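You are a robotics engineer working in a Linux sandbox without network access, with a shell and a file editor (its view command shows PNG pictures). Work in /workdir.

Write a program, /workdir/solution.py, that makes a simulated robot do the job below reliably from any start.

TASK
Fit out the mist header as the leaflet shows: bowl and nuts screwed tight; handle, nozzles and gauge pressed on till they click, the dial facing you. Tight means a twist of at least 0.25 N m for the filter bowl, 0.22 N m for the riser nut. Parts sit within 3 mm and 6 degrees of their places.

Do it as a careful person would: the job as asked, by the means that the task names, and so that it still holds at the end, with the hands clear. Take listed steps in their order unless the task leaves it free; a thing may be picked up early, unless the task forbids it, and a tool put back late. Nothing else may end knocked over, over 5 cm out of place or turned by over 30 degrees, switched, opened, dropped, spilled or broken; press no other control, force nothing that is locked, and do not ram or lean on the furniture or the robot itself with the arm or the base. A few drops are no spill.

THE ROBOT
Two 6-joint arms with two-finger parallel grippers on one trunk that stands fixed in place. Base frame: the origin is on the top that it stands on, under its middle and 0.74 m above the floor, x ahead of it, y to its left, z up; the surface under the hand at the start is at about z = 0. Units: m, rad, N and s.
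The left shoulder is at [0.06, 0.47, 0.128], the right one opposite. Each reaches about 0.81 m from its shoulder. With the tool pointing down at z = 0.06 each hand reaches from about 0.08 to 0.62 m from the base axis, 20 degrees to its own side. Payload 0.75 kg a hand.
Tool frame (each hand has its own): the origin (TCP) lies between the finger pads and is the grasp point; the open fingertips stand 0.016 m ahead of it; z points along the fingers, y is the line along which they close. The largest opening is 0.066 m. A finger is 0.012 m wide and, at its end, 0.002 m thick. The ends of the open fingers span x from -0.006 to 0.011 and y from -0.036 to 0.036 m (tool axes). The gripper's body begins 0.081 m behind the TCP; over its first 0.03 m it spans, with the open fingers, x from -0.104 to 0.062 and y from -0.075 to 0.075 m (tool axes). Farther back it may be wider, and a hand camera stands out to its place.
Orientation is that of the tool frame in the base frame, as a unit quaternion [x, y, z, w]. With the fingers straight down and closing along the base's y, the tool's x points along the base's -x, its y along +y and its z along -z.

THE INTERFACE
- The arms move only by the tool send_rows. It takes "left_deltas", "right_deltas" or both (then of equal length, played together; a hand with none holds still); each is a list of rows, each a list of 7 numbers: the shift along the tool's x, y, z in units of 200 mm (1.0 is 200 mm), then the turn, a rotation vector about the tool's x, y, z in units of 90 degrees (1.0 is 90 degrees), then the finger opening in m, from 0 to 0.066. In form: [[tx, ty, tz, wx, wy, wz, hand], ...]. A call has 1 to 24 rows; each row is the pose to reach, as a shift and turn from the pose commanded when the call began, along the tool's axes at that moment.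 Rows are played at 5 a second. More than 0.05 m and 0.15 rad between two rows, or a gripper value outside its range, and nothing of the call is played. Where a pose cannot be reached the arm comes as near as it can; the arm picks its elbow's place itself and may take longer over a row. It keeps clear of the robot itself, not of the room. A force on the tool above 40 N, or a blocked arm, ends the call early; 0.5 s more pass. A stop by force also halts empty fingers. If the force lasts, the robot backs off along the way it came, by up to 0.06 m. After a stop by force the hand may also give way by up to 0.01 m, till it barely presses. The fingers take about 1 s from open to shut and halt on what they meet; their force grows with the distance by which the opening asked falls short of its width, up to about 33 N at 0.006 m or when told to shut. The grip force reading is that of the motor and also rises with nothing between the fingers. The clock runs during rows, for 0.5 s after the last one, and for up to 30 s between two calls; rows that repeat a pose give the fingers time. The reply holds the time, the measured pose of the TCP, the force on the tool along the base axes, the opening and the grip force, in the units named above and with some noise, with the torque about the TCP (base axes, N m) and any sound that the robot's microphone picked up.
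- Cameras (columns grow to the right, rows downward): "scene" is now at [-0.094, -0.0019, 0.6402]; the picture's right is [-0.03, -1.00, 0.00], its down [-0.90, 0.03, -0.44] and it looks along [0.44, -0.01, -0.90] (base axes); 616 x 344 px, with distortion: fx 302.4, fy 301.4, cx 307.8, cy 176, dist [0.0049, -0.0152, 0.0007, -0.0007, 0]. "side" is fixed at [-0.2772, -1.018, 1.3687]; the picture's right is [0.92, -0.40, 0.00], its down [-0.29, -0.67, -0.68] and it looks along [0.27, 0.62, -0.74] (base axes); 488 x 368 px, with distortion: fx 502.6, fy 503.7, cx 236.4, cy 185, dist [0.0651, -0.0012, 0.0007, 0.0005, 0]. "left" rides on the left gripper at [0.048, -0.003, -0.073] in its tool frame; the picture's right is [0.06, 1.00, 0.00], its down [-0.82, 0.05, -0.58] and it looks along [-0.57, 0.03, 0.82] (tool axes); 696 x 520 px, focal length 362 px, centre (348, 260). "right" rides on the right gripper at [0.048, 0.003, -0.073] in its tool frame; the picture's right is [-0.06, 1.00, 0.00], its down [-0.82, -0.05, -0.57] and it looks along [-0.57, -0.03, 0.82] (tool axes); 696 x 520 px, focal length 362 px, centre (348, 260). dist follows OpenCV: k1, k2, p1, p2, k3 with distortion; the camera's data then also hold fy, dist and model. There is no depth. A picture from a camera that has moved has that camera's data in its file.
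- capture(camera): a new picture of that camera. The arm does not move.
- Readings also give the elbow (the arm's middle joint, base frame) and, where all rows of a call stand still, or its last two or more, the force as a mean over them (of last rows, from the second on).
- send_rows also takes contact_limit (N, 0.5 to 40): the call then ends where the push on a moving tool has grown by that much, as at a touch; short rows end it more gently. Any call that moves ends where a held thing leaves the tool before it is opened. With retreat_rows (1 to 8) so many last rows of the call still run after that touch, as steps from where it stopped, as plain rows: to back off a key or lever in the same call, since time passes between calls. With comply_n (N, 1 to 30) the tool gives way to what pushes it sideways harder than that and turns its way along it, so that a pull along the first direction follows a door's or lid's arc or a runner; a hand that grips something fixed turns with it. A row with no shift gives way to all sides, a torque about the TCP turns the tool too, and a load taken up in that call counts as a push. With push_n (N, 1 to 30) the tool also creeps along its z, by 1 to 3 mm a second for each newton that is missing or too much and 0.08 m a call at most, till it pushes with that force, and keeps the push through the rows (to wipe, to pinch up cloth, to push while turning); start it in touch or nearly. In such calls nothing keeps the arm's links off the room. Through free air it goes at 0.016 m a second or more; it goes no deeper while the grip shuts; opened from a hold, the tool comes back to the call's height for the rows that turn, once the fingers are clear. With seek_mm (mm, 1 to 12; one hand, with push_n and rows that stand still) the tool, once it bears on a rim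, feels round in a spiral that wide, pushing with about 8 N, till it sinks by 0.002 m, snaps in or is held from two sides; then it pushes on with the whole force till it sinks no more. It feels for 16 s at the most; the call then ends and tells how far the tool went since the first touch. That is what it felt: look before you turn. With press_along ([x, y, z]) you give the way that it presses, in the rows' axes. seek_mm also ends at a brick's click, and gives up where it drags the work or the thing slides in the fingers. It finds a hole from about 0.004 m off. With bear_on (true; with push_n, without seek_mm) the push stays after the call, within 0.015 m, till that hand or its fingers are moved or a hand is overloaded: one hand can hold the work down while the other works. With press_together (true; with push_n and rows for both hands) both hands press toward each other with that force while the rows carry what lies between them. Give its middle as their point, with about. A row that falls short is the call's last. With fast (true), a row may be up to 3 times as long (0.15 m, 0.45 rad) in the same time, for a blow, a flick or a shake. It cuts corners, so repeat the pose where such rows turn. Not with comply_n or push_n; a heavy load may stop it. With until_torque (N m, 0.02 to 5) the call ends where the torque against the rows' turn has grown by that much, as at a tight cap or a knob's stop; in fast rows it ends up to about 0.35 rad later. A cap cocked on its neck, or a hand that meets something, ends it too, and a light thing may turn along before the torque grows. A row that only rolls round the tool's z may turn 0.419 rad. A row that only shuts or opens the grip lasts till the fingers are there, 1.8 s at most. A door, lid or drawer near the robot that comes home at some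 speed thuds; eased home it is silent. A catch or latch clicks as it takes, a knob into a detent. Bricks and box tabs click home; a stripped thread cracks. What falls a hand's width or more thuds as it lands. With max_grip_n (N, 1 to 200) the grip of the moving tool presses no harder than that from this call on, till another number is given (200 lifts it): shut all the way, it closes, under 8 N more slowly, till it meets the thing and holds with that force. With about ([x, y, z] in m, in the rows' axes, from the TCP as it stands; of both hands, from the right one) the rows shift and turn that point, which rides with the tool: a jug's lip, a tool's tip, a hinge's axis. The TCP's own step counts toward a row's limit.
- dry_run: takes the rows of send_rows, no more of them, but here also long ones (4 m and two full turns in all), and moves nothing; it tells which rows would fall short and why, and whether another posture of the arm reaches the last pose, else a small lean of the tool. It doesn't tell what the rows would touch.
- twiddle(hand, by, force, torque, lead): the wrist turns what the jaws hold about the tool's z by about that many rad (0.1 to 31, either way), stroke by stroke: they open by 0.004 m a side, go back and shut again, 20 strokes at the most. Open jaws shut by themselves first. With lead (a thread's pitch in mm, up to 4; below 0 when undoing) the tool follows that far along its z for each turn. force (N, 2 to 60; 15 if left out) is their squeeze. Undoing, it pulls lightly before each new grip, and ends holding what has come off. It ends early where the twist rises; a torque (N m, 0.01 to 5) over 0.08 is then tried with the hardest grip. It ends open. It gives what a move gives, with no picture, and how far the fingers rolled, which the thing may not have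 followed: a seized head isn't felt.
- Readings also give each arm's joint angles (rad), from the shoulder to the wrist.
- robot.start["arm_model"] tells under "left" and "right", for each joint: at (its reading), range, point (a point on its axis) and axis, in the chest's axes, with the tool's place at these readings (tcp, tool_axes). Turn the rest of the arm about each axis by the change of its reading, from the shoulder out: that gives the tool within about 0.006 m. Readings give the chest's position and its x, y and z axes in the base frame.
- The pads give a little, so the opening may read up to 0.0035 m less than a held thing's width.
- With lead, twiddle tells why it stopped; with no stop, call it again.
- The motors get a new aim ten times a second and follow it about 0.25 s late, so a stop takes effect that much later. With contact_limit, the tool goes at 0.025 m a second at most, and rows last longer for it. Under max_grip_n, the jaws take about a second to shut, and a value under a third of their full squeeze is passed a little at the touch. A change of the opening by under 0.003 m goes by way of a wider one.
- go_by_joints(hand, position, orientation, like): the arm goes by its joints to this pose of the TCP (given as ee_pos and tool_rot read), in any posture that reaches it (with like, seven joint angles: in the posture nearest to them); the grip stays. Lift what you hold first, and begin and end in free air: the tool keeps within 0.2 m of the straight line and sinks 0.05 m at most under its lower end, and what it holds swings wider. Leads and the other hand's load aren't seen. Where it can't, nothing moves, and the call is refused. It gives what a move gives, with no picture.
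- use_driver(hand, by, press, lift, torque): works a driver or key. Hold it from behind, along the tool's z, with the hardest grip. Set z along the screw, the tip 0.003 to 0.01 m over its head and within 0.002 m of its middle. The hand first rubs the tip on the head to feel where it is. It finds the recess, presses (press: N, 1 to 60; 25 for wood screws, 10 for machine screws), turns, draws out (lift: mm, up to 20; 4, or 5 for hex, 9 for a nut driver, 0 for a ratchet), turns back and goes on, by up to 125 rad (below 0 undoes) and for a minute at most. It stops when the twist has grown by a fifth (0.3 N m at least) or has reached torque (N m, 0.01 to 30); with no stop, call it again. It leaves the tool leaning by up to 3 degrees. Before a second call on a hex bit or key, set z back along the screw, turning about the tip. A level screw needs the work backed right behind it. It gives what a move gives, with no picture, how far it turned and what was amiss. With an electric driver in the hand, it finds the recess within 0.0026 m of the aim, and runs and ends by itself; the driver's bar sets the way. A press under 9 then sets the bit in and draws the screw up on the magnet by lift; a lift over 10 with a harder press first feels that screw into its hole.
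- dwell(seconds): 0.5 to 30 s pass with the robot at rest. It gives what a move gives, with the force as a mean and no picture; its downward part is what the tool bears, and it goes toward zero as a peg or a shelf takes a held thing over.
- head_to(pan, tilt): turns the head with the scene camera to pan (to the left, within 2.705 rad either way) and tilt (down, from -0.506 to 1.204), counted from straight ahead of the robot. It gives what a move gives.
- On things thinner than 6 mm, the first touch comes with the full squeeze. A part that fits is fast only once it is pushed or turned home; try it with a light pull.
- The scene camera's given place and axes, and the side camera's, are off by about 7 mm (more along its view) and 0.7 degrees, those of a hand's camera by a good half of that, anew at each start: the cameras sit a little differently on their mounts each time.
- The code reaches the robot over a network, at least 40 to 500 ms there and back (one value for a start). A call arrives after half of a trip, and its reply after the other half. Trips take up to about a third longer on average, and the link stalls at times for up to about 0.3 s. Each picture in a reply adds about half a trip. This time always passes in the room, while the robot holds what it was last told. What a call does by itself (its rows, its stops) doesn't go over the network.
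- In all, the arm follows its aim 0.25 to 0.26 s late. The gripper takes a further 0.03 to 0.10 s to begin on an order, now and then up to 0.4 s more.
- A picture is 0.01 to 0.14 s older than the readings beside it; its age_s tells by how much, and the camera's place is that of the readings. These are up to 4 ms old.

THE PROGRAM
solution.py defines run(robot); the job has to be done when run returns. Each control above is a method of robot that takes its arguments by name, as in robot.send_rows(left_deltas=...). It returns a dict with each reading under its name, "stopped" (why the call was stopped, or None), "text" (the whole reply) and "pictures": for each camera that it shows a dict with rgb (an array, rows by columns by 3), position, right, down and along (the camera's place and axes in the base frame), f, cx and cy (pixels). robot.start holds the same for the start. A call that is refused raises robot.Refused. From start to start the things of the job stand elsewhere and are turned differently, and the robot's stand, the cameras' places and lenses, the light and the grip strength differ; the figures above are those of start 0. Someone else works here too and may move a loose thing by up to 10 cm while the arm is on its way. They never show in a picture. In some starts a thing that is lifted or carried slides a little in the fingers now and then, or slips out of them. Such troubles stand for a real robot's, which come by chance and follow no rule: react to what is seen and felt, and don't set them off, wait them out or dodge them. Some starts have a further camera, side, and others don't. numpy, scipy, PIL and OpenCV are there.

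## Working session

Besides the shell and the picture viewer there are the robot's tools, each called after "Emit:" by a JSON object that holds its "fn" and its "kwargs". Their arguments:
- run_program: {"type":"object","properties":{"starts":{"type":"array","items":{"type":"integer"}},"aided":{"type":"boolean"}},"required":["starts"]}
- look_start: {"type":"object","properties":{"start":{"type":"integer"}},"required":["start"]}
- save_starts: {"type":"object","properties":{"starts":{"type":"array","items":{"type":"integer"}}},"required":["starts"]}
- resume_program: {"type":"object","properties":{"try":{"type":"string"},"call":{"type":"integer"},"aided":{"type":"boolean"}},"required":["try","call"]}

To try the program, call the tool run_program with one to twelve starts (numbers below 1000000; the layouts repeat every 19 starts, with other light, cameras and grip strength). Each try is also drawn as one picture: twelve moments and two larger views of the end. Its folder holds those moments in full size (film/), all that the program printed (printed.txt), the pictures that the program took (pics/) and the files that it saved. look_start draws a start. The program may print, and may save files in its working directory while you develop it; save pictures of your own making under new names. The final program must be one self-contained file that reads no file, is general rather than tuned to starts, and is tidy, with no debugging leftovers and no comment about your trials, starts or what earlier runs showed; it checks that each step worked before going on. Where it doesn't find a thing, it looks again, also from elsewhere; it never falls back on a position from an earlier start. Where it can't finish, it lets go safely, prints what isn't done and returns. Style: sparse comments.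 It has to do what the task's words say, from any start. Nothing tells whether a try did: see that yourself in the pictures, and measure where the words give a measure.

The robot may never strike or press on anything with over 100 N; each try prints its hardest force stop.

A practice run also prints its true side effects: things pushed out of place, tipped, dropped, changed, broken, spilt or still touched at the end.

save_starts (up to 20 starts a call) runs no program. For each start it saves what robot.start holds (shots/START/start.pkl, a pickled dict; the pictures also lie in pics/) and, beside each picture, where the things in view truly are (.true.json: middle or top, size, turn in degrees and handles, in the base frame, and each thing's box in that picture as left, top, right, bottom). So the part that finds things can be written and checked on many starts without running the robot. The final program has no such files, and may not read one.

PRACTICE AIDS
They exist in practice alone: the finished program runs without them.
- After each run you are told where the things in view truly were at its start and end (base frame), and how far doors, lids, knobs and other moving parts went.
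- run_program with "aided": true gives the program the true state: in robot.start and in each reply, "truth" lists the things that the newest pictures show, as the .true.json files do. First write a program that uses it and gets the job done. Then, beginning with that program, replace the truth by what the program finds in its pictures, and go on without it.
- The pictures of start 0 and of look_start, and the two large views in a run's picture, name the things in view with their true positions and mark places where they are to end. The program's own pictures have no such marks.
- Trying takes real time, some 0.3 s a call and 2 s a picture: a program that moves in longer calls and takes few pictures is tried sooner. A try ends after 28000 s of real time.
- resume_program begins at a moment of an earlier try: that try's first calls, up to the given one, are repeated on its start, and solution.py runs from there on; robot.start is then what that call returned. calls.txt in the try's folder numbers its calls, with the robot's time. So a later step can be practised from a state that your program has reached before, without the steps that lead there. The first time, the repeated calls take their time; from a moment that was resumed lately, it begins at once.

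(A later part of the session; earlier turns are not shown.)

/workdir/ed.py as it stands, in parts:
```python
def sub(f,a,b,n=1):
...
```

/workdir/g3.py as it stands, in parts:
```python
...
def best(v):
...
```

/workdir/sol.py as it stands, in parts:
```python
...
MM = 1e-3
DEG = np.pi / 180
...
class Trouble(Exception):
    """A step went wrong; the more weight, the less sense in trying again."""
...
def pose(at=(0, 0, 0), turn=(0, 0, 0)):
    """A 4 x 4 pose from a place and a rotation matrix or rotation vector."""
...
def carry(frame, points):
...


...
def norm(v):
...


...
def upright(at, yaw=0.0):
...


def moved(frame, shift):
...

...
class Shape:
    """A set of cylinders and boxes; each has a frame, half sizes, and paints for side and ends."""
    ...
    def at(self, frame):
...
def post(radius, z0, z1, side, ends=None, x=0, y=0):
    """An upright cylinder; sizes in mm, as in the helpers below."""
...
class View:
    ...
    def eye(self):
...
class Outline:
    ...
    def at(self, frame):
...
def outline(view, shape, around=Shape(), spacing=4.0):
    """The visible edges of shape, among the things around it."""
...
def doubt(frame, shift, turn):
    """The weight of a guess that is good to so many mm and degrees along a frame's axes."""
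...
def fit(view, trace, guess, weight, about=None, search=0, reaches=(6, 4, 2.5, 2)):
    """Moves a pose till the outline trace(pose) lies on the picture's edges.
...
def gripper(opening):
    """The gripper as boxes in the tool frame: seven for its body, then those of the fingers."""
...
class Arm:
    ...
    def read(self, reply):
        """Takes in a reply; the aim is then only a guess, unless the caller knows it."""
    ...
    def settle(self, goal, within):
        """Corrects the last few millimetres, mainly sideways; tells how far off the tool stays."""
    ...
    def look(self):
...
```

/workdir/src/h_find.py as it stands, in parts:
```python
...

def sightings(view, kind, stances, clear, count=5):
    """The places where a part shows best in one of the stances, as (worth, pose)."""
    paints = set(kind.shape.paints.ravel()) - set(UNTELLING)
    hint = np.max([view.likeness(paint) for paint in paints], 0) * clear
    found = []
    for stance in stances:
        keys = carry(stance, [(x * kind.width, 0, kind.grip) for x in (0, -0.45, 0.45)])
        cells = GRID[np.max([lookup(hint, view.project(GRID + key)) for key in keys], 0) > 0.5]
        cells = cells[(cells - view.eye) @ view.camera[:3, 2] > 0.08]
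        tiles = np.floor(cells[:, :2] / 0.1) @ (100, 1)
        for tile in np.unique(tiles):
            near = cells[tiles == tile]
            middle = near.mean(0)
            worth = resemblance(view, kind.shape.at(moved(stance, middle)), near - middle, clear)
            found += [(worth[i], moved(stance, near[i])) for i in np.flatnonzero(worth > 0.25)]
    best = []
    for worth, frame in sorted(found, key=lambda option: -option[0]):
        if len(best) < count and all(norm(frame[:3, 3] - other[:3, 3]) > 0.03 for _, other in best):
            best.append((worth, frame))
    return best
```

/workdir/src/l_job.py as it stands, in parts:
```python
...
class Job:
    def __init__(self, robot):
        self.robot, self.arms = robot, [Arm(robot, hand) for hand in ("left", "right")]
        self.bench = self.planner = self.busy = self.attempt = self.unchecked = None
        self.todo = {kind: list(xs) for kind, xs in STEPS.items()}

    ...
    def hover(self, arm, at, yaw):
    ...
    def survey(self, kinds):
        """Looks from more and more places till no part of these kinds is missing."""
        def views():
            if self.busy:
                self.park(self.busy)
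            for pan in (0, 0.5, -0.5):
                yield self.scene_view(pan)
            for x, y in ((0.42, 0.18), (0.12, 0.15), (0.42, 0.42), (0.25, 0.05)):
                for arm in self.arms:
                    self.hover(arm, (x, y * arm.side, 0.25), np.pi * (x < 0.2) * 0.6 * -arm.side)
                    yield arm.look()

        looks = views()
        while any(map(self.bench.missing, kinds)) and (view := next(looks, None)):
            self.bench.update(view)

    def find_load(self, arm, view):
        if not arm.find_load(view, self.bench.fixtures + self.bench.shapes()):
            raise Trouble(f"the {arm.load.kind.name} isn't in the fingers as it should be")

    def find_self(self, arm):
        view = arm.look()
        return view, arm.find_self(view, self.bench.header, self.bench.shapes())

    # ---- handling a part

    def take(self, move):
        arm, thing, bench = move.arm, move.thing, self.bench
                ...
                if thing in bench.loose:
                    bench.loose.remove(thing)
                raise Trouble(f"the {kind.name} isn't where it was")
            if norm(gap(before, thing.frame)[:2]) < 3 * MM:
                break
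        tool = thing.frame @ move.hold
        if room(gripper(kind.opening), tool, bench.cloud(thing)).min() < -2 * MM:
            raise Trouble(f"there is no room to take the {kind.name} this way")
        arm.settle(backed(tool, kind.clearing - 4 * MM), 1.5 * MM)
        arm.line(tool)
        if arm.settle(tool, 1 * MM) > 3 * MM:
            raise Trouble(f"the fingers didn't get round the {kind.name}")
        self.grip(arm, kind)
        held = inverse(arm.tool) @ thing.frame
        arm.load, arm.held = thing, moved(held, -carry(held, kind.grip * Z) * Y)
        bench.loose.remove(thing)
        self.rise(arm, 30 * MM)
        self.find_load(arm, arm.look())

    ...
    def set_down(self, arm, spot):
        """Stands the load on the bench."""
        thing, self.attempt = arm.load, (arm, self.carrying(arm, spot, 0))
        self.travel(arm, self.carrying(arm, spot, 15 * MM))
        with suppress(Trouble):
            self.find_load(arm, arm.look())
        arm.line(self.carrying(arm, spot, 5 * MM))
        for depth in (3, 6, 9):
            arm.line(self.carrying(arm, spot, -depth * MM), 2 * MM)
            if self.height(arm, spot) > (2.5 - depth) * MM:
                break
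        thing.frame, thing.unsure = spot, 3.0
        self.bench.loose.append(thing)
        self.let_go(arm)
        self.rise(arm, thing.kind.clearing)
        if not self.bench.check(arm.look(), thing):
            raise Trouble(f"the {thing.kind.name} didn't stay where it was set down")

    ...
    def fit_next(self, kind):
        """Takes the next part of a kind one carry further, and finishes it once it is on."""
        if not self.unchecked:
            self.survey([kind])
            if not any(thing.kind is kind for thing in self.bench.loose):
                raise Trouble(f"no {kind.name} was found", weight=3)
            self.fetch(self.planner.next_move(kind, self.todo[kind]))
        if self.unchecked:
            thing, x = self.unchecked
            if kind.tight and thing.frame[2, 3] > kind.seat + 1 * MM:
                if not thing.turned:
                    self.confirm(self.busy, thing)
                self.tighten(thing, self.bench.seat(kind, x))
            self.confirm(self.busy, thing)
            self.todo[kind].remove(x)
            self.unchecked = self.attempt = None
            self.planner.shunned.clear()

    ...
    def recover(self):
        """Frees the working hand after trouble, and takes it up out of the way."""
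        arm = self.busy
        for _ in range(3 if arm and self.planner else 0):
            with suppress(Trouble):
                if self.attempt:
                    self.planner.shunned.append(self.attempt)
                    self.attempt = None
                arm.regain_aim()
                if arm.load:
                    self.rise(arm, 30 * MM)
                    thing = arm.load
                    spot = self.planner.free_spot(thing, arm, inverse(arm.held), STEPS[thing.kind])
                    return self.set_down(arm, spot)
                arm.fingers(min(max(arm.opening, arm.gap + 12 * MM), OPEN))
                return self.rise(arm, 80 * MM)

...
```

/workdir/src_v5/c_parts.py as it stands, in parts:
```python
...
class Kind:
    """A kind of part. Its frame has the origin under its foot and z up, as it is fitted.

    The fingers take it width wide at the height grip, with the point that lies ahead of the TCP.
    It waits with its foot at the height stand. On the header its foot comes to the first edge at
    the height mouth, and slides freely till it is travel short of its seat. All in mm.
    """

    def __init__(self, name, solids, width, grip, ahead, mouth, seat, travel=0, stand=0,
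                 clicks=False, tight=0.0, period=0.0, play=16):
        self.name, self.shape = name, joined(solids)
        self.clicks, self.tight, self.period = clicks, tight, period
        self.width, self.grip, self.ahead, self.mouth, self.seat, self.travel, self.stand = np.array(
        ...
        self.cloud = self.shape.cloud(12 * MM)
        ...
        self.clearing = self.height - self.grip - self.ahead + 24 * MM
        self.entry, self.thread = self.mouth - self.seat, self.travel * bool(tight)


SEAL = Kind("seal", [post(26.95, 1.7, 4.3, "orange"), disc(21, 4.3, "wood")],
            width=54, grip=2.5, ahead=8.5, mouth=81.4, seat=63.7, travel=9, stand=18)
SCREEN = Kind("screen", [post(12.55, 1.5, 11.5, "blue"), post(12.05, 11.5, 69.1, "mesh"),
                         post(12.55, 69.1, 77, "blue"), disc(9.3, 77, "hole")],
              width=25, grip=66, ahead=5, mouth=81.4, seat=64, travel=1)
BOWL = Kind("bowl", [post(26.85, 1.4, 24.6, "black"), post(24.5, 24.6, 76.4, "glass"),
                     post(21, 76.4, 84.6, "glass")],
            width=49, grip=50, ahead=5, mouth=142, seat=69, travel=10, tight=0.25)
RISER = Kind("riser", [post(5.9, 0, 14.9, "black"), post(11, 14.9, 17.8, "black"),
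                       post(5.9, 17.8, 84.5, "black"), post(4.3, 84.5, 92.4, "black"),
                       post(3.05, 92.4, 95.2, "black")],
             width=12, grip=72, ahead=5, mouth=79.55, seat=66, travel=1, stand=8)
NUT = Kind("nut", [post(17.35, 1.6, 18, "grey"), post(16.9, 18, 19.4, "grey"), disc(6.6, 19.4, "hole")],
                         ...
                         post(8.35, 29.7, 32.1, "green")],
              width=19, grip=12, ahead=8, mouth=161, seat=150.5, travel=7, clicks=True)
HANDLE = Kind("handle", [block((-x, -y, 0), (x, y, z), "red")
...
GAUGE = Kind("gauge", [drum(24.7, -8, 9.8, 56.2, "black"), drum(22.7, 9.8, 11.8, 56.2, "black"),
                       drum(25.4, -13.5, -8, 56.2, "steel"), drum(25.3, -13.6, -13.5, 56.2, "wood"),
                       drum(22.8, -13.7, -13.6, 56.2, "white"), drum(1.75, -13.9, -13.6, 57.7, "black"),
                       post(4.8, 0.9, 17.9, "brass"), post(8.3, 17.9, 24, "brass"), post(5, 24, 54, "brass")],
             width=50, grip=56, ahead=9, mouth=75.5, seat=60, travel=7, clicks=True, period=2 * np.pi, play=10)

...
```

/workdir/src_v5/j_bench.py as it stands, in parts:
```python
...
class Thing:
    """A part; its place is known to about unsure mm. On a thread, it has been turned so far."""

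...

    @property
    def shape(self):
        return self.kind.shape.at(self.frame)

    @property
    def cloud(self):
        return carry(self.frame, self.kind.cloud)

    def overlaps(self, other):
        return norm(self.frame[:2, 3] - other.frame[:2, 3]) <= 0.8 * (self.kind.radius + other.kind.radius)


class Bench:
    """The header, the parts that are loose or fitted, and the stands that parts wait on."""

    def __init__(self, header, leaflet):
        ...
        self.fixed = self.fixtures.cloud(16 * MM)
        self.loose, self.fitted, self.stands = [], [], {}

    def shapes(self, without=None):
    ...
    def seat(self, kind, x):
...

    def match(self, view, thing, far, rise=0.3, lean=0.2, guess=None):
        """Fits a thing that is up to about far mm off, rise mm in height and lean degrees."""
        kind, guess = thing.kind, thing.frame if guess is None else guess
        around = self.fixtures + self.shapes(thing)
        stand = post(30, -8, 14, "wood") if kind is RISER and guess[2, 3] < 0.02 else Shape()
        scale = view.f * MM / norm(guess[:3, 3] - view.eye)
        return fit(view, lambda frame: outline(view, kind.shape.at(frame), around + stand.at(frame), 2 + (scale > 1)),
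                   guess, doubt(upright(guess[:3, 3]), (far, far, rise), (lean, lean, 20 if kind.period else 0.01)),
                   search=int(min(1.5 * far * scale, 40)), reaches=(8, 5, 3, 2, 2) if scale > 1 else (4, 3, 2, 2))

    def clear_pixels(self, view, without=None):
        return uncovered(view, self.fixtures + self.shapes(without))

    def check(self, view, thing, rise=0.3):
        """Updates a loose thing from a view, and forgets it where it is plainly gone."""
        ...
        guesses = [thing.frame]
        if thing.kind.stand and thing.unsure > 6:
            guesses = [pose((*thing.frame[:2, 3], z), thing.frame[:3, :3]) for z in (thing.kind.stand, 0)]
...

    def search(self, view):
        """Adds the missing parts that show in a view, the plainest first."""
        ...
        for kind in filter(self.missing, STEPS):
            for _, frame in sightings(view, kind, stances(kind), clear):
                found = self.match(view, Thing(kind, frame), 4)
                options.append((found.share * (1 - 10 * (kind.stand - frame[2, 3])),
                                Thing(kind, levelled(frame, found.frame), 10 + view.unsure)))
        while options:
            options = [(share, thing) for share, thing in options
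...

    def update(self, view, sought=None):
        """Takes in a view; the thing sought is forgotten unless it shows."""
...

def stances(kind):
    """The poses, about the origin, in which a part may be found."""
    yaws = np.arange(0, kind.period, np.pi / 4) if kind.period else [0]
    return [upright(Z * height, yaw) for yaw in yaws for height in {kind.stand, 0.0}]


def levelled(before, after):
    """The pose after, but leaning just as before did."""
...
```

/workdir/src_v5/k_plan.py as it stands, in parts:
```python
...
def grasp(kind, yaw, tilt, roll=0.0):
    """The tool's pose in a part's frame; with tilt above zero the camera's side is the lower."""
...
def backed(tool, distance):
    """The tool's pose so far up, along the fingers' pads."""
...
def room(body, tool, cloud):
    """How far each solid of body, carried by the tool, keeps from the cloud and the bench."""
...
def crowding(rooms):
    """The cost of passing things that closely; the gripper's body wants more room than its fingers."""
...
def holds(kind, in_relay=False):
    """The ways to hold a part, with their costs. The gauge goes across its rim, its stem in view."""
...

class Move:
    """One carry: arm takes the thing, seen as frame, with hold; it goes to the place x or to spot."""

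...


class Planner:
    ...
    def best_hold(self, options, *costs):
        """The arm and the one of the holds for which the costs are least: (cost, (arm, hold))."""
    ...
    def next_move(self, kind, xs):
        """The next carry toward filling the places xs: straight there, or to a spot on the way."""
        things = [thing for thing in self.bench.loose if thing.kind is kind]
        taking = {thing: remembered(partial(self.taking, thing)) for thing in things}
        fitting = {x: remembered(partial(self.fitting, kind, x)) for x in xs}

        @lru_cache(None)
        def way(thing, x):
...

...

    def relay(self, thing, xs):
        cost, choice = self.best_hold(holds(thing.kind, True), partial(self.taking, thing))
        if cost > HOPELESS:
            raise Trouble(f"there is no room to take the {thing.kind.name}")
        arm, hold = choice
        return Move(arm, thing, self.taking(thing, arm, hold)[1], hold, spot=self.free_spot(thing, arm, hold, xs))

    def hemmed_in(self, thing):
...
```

View /workdir/view/a.png

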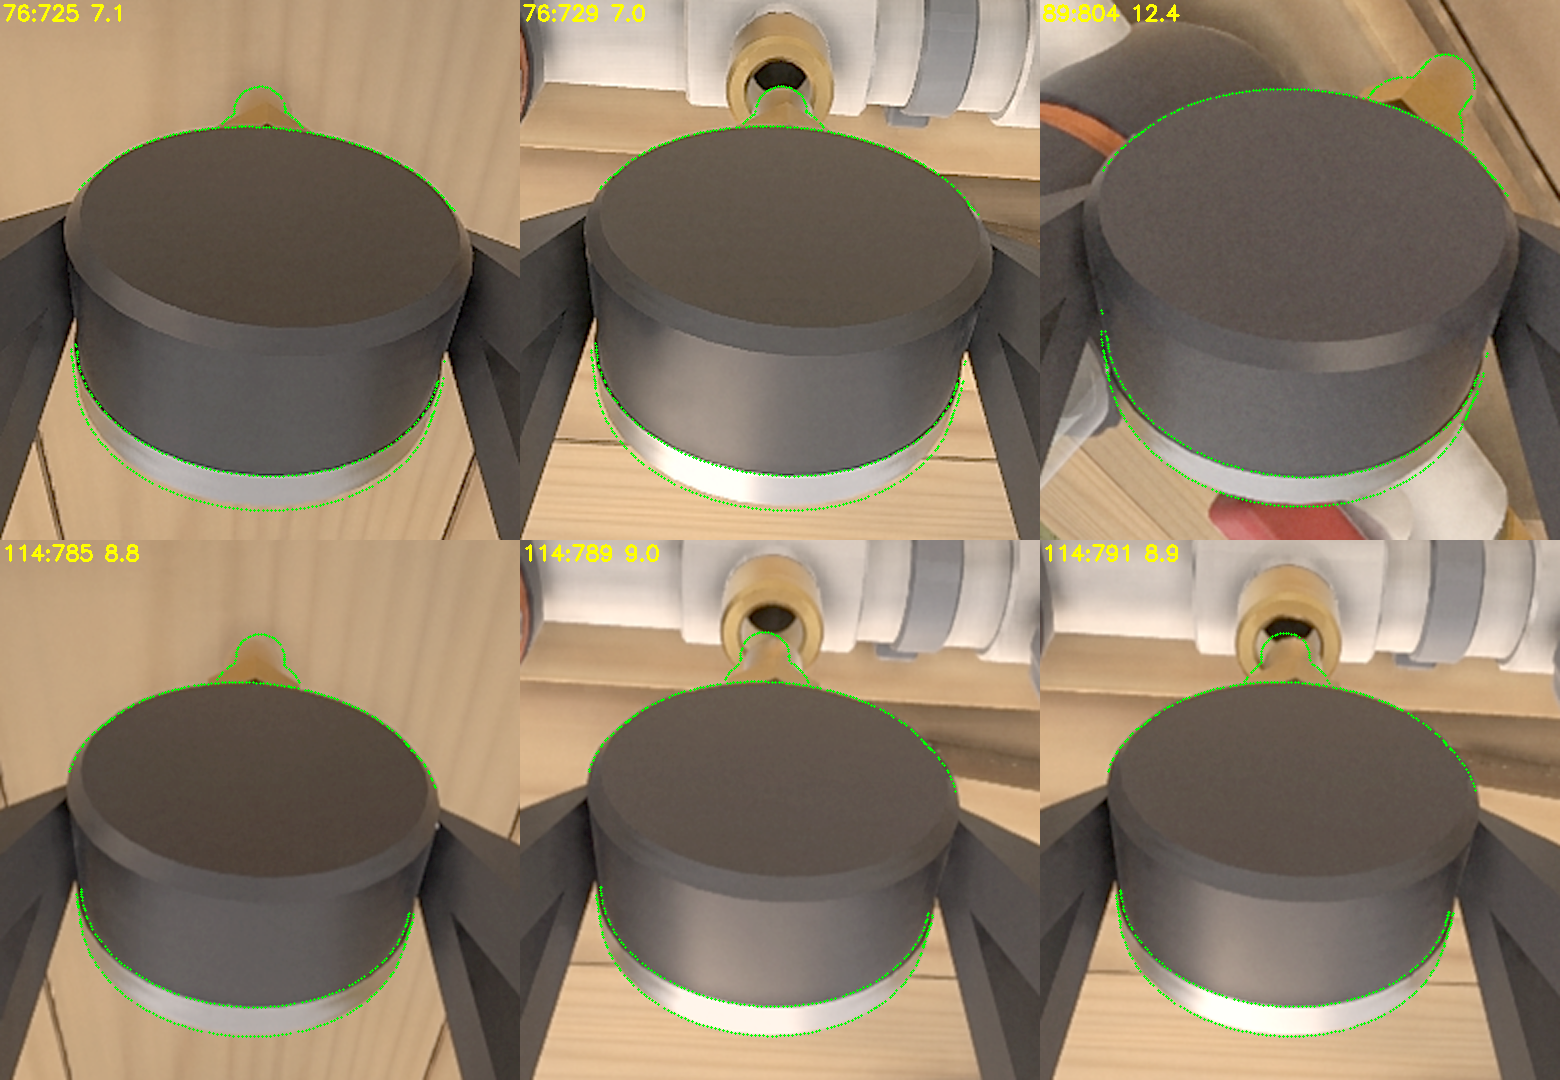

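```bash
cd /workdir && cp -r src src_v6 && python3 - <<'E'
from ed import sub
# kinds
sub('c_parts.py','''    the height mouth, and slides freely till it is travel short of its seat. All in mm.
''','''    the height mouth, and slides freely till it is travel short of its seat. All in mm. If it topples,
    it comes to rest after one of the turns in falls, which are in degrees.
''')
sub('c_parts.py','period=0.0, play=16):','period=0.0, play=16, falls=()):')
sub('c_parts.py','''self.travel * bool(tight)
''','''self.travel * bool(tight)
        self.middle = Z * self.height / 2
        toppled = [pose(turn=turn * DEG) @ pose(-self.middle) for turn in falls]
        self.lying = [moved(frame, -Z * carry(frame, self.cloud)[:, 2].min()) for frame in toppled]
''')
sub('c_parts.py','seat=64, travel=1)','seat=64, travel=1, falls=[90 * Y])')
sub('c_parts.py','travel=10, tight=0.25)','travel=10, tight=0.25, falls=[92.6 * Y])')
sub('c_parts.py','travel=1, stand=8)','travel=1, stand=8, falls=[94.4 * Y])')
sub('c_parts.py','seat=150.5, travel=7, clicks=True)','seat=150.5, travel=7, clicks=True, falls=[90 * Y])')
sub('c_parts.py','period=2 * np.pi, play=10)','period=2 * np.pi, play=10,\n             falls=[-90 * X, 90 * X])')
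# sightings
sub('h_find.py','''def sightings(view, kind, stances, clear, count=5):
    """The places where a part shows best in one of the stances, as (worth, pose)."""''','''def sightings(view, kind, stances, clear, count=5):
    """The poses at which a part shows best, each in one of the stances."""
    def alike(a, b):
        return norm(carry(a, kind.middle) - carry(b, kind.middle)) < 0.03 and a[:3, 2] @ b[:3, 2] > 0.5
''')
sub('h_find.py','''    for worth, frame in sorted(found, key=lambda option: -option[0]):
        if len(best) < count and all(norm(frame[:3, 3] - other[:3, 3]) > 0.03 for _, other in best):
            best.append((worth, frame))''','''    for _, frame in sorted(found, key=lambda option: -option[0]):
        if len(best) < count and not any(alike(frame, other) for other in best):
            best.append(frame)''')
# bench
sub('j_bench.py','''    def overlaps(self, other):
        return norm(self.frame[:2, 3] - other.frame[:2, 3]) <= 0.8 * (self.kind.radius + other.kind.radius)
''','''    @property
    def middle(self):
        return carry(self.frame, self.kind.middle)

    @property
    def lying(self):
        return self.frame[2, 2] < 0.5

    def overlaps(self, other):
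        return norm((self.middle - other.middle)[:2]) <= 0.8 * (self.kind.radius + other.kind.radius)
''')
sub('j_bench.py','''    """The header, the parts that are loose or fitted, and the stands that parts wait on."""''','''    """The header, the parts that are loose or fitted, the stands that parts wait on, and what may have fallen."""''')
sub('j_bench.py','self.loose, self.fitted, self.stands = [], [], {}','self.loose, self.fitted, self.stands, self.upset = [], [], {}, set()')
s=open('src/j_bench.py').read()
i,j=s.index('    def match('),s.index('    def clear_pixels')
s=s[:i]+'''    def match(self, view, thing, far, rise=0.3, lean=0.2, guess=None):
        """Fits a thing that is up to about far mm off, rise mm in height and lean degrees."""
        kind, guess = thing.kind, Thing(thing.kind, thing.frame if guess is None else guess)
        around = self.fixtures + self.shapes(thing)
        about = guess.middle if guess.lying else guess.frame[:3, 3]
        stand = post(30, -8, 14, "wood") if kind is RISER and about[2] < 0.02 and not guess.lying else Shape()
        scale = view.f * MM / norm(about - view.eye)
        weight = doubt(np.eye(4), (far, far, rise), (lean, lean, 20 if kind.period or guess.lying else 0.01))
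        return fit(view, lambda frame: outline(view, kind.shape.at(frame), around + stand.at(frame), 2 + (scale > 1)),
                   guess.frame, weight, about, int(min(1.5 * far * scale, 40)),
                   (8, 5, 3, 2, 2) if scale > 1 else (4, 3, 2, 2))

'''+s[j:]
open('src/j_bench.py','w').write(s)
sub('j_bench.py','if thing.kind.stand and thing.unsure > 6:','if thing.kind.stand and thing.unsure > 6 and not thing.lying:')
sub('j_bench.py','''            for _, frame in sightings(view, kind, stances(kind), clear):
                found = self.match(view, Thing(kind, frame), 4)
                options.append((found.share * (1 - 10 * (kind.stand - frame[2, 3])),
                                Thing(kind, levelled(frame, found.frame), 10 + view.unsure)))
''','''            frames = sightings(view, kind, standing(kind), clear)
            if kind in self.upset:
                frames += sightings(view, kind, fallen(kind), clear, 12)
            for frame in frames:
                found = self.match(view, Thing(kind, frame), 4)
                thing = Thing(kind, levelled(frame, found.frame), 10 + view.unsure)
                options.append((found.share * (1 if thing.lying else 1 - 10 * (kind.stand - frame[2, 3])), thing))
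''')
sub('j_bench.py','''def stances(kind):
    """The poses, about the origin, in which a part may be found."""
    yaws = np.arange(0, kind.period, np.pi / 4) if kind.period else [0]
    return [upright(Z * height, yaw) for yaw in yaws for height in {kind.stand, 0.0}]
''','''def standing(kind):
    """The poses, about the origin, in which a part may wait."""
    yaws = np.arange(0, kind.period, np.pi / 4) if kind.period else [0]
    return [upright(Z * height, yaw) for yaw in yaws for height in {kind.stand, 0.0}]


def fallen(kind):
    """The poses, about the origin, in which a part may lie."""
    return [pose(turn=Z * yaw) @ frame for yaw in np.arange(24) * 15 * DEG for frame in kind.lying]
''')
# planner
sub('k_plan.py','''class Move:''','''def spare_holds(thing):
    """The ways to hold a thing on its way to a spot. One that lies is taken halfway to upright."""
    if not thing.lying:
        return holds(thing.kind, True)
    yaws = (np.pi / 2, -np.pi / 2) if thing.kind is GAUGE else (0,)
    return [(0.5 * (yaw < 0) + 0.5 * (tilt < 0) + abs(tilt) / 14 - 3, grasp(thing.kind, yaw, tilt * DEG))
            for yaw, tilt in product(yaws, (49, 56, 63, -49, -56, -63))]


class Move:''')
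sub('k_plan.py','''        things = [thing for thing in self.bench.loose if thing.kind is kind]
''','''        things = [thing for thing in self.bench.loose if thing.kind is kind]
        if all(thing.lying for thing in things):
            return self.relay(things[0], xs)
        things = [thing for thing in things if not thing.lying]
''')
sub('k_plan.py','''    def relay(self, thing, xs):
        cost, choice = self.best_hold(holds(thing.kind, True), partial(self.taking, thing))
''','''    def relay(self, thing, xs):
        """A carry that stands a thing on the open bench."""
        def room_at_spot(_, hold):
            return crowding(room(gripper(thing.kind.opening), hold, np.zeros((0, 3)))) * thing.lying, None

        cost, choice = self.best_hold(spare_holds(thing), room_at_spot, partial(self.taking, thing))
''')
# job
sub('l_job.py','self.busy = self.attempt = self.unchecked = None','self.busy = self.attempt = self.touched = self.unchecked = None')
sub('l_job.py','''        arm.settle(backed(tool, kind.clearing - 4 * MM), 1.5 * MM)
''','''        arm.settle(backed(tool, kind.clearing - 4 * MM), 1.5 * MM)
        self.touched = kind
''')
sub('l_job.py','''        while any(map(self.bench.missing, kinds)) and (view := next(looks, None)):
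            self.bench.update(view)
''','''        while any(map(self.bench.missing, kinds)) and (view := next(looks, None)):
            known = list(self.bench.loose)
            self.bench.update(view)
            for thing in list(self.bench.loose):
                if thing.kind in self.bench.upset and thing not in known:
                    self.look_closer(thing)

    def look_closer(self, thing):
        """Finds a part anew from close above, where it shows whether and how it has fallen."""
        arm = min(self.arms, key=lambda arm: norm(arm.chain.shoulder - thing.middle))
        self.hover(arm, thing.middle + 0.09 * Z, 0)
        self.bench.loose.remove(thing)
        self.bench.search(arm.look())
''')
sub('l_job.py','''                raise Trouble(f"no {kind.name} was found", weight=3)''','''                self.bench.upset.add(kind)
                raise Trouble(f"no {kind.name} was found", weight=3)''')
sub('l_job.py','self.unchecked = self.attempt = None\n            self.planner','self.unchecked = self.attempt = self.touched = None\n            self.planner')
sub('l_job.py','''        arm = self.busy
        for _ in range(3''','''        arm = self.busy
        if self.touched:
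            self.bench.upset.add(self.touched)
        for _ in range(3''')
sub('l_job.py','''        if not self.bench.check(arm.look(), thing):
            raise Trouble(f"the {thing.kind.name} didn't stay where it was set down")''','''        self.bench.update(arm.look(), thing)
        if thing not in self.bench.loose:
            raise Trouble(f"the {thing.kind.name} didn't stay where it was set down")''')
E
python3 build.py; python3 -c "import sol; [print(k.name,[f[:3,3].round(4) for f in k.lying]) for k in sol.STEPS]"; sed -n '/def take/,/find_load/p' src/l_job.py | head -5
```

```text
seal []
screen [array([-0.0385,  0.    ,  0.0126])]
bowl [array([-0.0423,  0.    ,  0.0279])]
riser [array([-0.0475,  0.    ,  0.0124])]
nut []
nozzle [array([-0.0161,  0.    ,  0.0089])]
handle []
gauge [array([ 0.    , -0.0408,  0.0118]), array([0.    , 0.0408, 0.0139])]
    def take(self, move):
        arm, thing, bench = move.arm, move.thing, self.bench
        kind, thing.frame, arm.opening = thing.kind, move.frame, thing.kind.opening
        tool = thing.frame @ move.hold
        self.attempt = (arm, tool)
```

```bash
cd /workdir && ls && cat mode && wc -l src/*.py sol_v5.py && cat dev.py
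```

```text
Hs.pkl
__pycache__
a.txt
b.txt
ba0.pkl
ba0.py
body.py
build.py
bundle.py
cal2.py
cal3.py
calfing.py
calfing2.py
calhdr.py
calhdr2.py
calparts.py
cl.py
col.py
data.py
dev.py
dry.py
ed.py
exp1.py
exp2.py
exp3.py
exp4.py
fake.py
fing.pkl
fr.py
g1.py
g2.py
g3.py
g4.py
g5.py
g6.py
g7.py
g8.py
gauge_dev.pkl
gauge_full.pkl
grip.py
h.txt
h1.pkl
h2.pkl
hdr.pkl
hdrviews.pkl
hdrviews.py
held.sh
kin.pkl
kin1.py
kin2.py
kin3.py
lag.py
lag2.py
lag3.py
lag4.py
lag5.py
lag6.py
lag7.py
lagrows.pkl
loads.py
loose.sh
mode
mont.py
needle.py
partviews.pkl
partviews.py
pics
plan0.py
plan1.py
plan2.py
plot.py
pm.py
proto.py
r1.py
rec.py
runs
rv.py
s1.pkl
s2.pkl
shots
sol.py
sol_old.py
sol_v4.py
sol_v5.py
solution.py
src
src_old
src_v1
src_v2
src_v3
src_v4
src_v5
src_v6
start0
surv.py
t1.py
t10.py
t11.py
t12.py
t13.py
t14.py
t15.py
t16.py
t17.py
t18.py
t2.py
t3.py
t4.py
t5.py
t6.py
t7.py
t8.py
t9.py
truth.py
view
viz.py
wrapper.txt
    96 src/a_geom.py
   158 src/b_shape.py
    91 src/c_parts.py
   162 src/d_view.py
    65 src/e_fit.py
    95 src/f_kin.py
    53 src/g_fingers.py
   152 src/h_find.py
   202 src/i_arm.py
   166 src/j_bench.py
   315 src/k_plan.py
   441 src/l_job.py
  1914 sol_v5.py
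  3910 total
"""dev wrapper: logs what the job does"""
import sys,traceback,time,pickle,os
import sol
from sol import *
from rec import Recorder
TN={'seal':'filter seal','screen':'filter screen','bowl':'filter bowl','riser':'riser','nut':'riser nut','nozzle':'mist nozzle','handle':'valve handle','gauge':'pressure gauge'}
def show(f): return np.r_[f[:3,3]/MM,rotvec(f)/DEG]
def d6(a,b): g=gap(a,b); return np.r_[g[:3]/MM,g[3:]/DEG]
def hook(cls,name,after=None,before=None):
    f=cls.__dict__[name]; static=isinstance(f,staticmethod); f=f.__func__ if static else f
    def g(*a,**k):
        c=before(*a,**k) if before else None
        r=f(*a,**k)
        if after: after(r,c,*a,**k)
        return r
    setattr(cls,name,staticmethod(g) if static else g)
def install(R):
    L=R.log; fits=[]; R.views=[]
    f0=sol.fit
    def fit(*a,**k): r=f0(*a,**k); fits.append(r); del fits[:-4]; return r
    sol.fit=fit
    q=lambda f:'%.2f/%d'%(f.share,f.count)
    def tr(kind,near):
        c=[t for t in R.truth or [] if t['name']==TN[kind.name]]
        if not c: return ''
        t=min(c,key=lambda t:norm(np.array(t['centre'][:2])-near[:2,3])); return 'TRUE %s z%.0f tilt%s yaw%s'%(np.array(t['centre'][:2])*1e3,t['foot_top_z'][0]*1e3,t['tilt'],t['yaw'])
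    hook(Arm,'find_self',lambda r,c,a,*x:L('self',r,q(fits[-1]),d6(c,a.tool)),lambda a,*x:a.tool)
    hook(Arm,'find_mount',lambda r,c,a,*x:L('mount',r,q(fits[-1]),show(inverse(camera_mount(a.hand))@a.mount)))
    hook(Arm,'find_load',lambda r,c,a,*x:L('load',r,q(fits[-2]),q(fits[-1]),d6(c,a.held),'gap %.1f'%(a.gap/MM),tr(a.load.kind,a.tool@a.held),'is',(a.tool@a.held)[:3,3]/MM),lambda a,*x:a.held)
    def look(v,c,a):
        if R.views: R.views[-1]['camera']=R.views[-1].pop('view').camera
        R.views.append(dict(call=len(R.calls),hand=a.hand,tool=a.tool,mount=a.mount,gap=a.gap,view=v,load=a.load and a.load.kind.name,held=a.held))
    hook(Arm,'look',look)
    def chk(r,c,b,v,t,rise=.3):
        if rise>.5 or t not in b.loose or (not r and v.shows(v.project(t.frame[:3,3]),20)): L('check',t.kind.name,r,'kept' if t in b.loose else 'GONE',q(fits[-1]),d6(c,t.frame),t.frame[:3,3]/MM)
    hook(Bench,'check',chk,lambda b,v,t,rise=0:t.frame)
    def srch(r,c,b,*a):
        new=[t for t in b.loose if t not in c]
        if new: L('found',*['%s(%.0f,%.0f)'%(t.kind.name,*t.frame[:2,3]/MM) for t in new],'missing',[k.name for k in STEPS if b.missing(k)>0])
    hook(Bench,'search',srch,lambda b,*a:list(b.loose))
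    hook(Job,'fetch',None,lambda j,m:L('=== MOVE',m.thing.kind.name,m.arm.hand,'x',m.x,'from',m.frame[:3,3]/MM,'to',m.spot is not None and m.spot[:3,3]/MM,'tilt %.0f'%(np.arcsin(-m.hold[2,0])/DEG),'yaw %.0f'%(yaw_of(m.frame@m.hold)/DEG)))
    hook(Planner,'stroke',lambda r,c,*a:L('stroke',r[0].hand,'%.0f'%(r[1]/DEG),np.array(r[2:])))
    def line(r,c,a,goal,step=.006):
        if step<.005: L('  down',d6(goal,a.tool)[:3],'foot %.1f'%((a.tool@a.held)[2,3]/MM),a.force)
    hook(Arm,'line',line)
    def play(r,c,a,path,**o):
        n=sys._getframe(2).f_code.co_name
        if n=='press': L('  press foot %.1f'%((a.tool@a.held)[2,3]/MM),a.force)
        if n=='swing' and a.opening==0:
            l=sys._getframe(3).f_locals; tq=-a.torque@a.tool[:3,2]
            if tq>.18 or not r or norm(gap(a.true_pose(path[-1]),a.tool)[:2])>3*MM: L('  turn %.2f tq %.2f z %.2f'%(l['thing'].turned,tq,a.torque[2]),'tight',l['tight'],d6(a.true_pose(path[-1]),a.tool)[:3],a.force,'base %.2f'%np.median(l['running'] or [.1]))
    hook(Arm,'play',play)
    hook(Job,'tighten',lambda r,c,j,t,s:L('screwed %.2f'%t.turned))
    def mt(r,c,b,v,t,*a,**k):
        if sys._getframe(2).f_code.co_name=='confirm': L('confirm',t.kind.name,q(r),d6(*(f@pose(Z*t.kind.height/2) for f in(t.frame,r.frame))),tr(t.kind,t.frame))
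    hook(Bench,'match',mt)
    hook(Arm,'settle',lambda r,c,a,g,w:len(R.calls)>c[0] and L('  settle',c[1],'>',d6(g,a.tool)[:3],len(R.calls)-c[0],'elbow %.2f'%a.joints[2]),lambda a,g,w:(len(R.calls),d6(g,a.tool)[:3]))
    def ck(j,*a):
        if 'ckpt' not in os.listdir('.'): os.mkdir('ckpt')
        with open('ckpt/%d.pkl'%len(R.calls),'wb') as f: P(f).dump(j)
    hook(Job,'fit_next',None,ck)
    hook(Job,'find_header',lambda r,c,j:L('header',show(j.bench.header)))
    t0=Trouble.__init__
    def tinit(s,*a,**k): t0(s,*a,**k); L('!!! TROUBLE',*a); print('trouble at call',len(R.calls),*[str(x)[:90] for x in a])
    Trouble.__init__=tinit
class P(pickle.Pickler):
    def persistent_id(s,o): return o.name if isinstance(o,Kind) else 'ROBOT' if isinstance(o,Recorder) else None
def restore(f,R):
    class U(pickle.Unpickler):
        def persistent_load(s,i): return R if i=='ROBOT' else {k.name:k for k in STEPS}[i]
    return U(open(f,'rb')).load()
def run(robot):
    R=Recorder(robot); install(R); mode=open('/workdir/mode').read().split()
    if mode and mode[0]=='only':
        asm=Job.assemble
        def part(j):
            for k,xs in j.todo.items():
                if k.name not in mode[1:]:
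                    ghosts=[Thing(k,j.bench.seat(k,x)) for x in xs]; xs.clear()
                    if k.name not in('handle','gauge'): j.bench.fixed=np.vstack([j.bench.fixed]+[g.cloud for g in ghosts])
            asm(j)
        Job.assemble=part; Job.make_room=lambda j:False
    if mode and mode[0]=='resume':
        def prep(j):
            j.__dict__.update(restore('/workdir/runs/%s/ckpt/%s.pkl'%tuple(mode[1:3]),R).__dict__); L=R.log('header',show(j.bench.header))
        Job.__init__=lambda j,r:None; Job.prepare=prep
    try: sol.run(R)
    except Exception: R.log(traceback.format_exc()); print(traceback.format_exc()[-400:])
    import resource; R.log('cpu',time.process_time(),'mem',resource.getrusage(0).ru_maxrss//1000,'wall',{k:round(v) for k,v in R.wall.items()})
    if R.views: R.views[-1]['camera']=R.views[-1].pop('view').camera
    pickle.dump(R.views,open('views.pkl','wb')); R.save()
```

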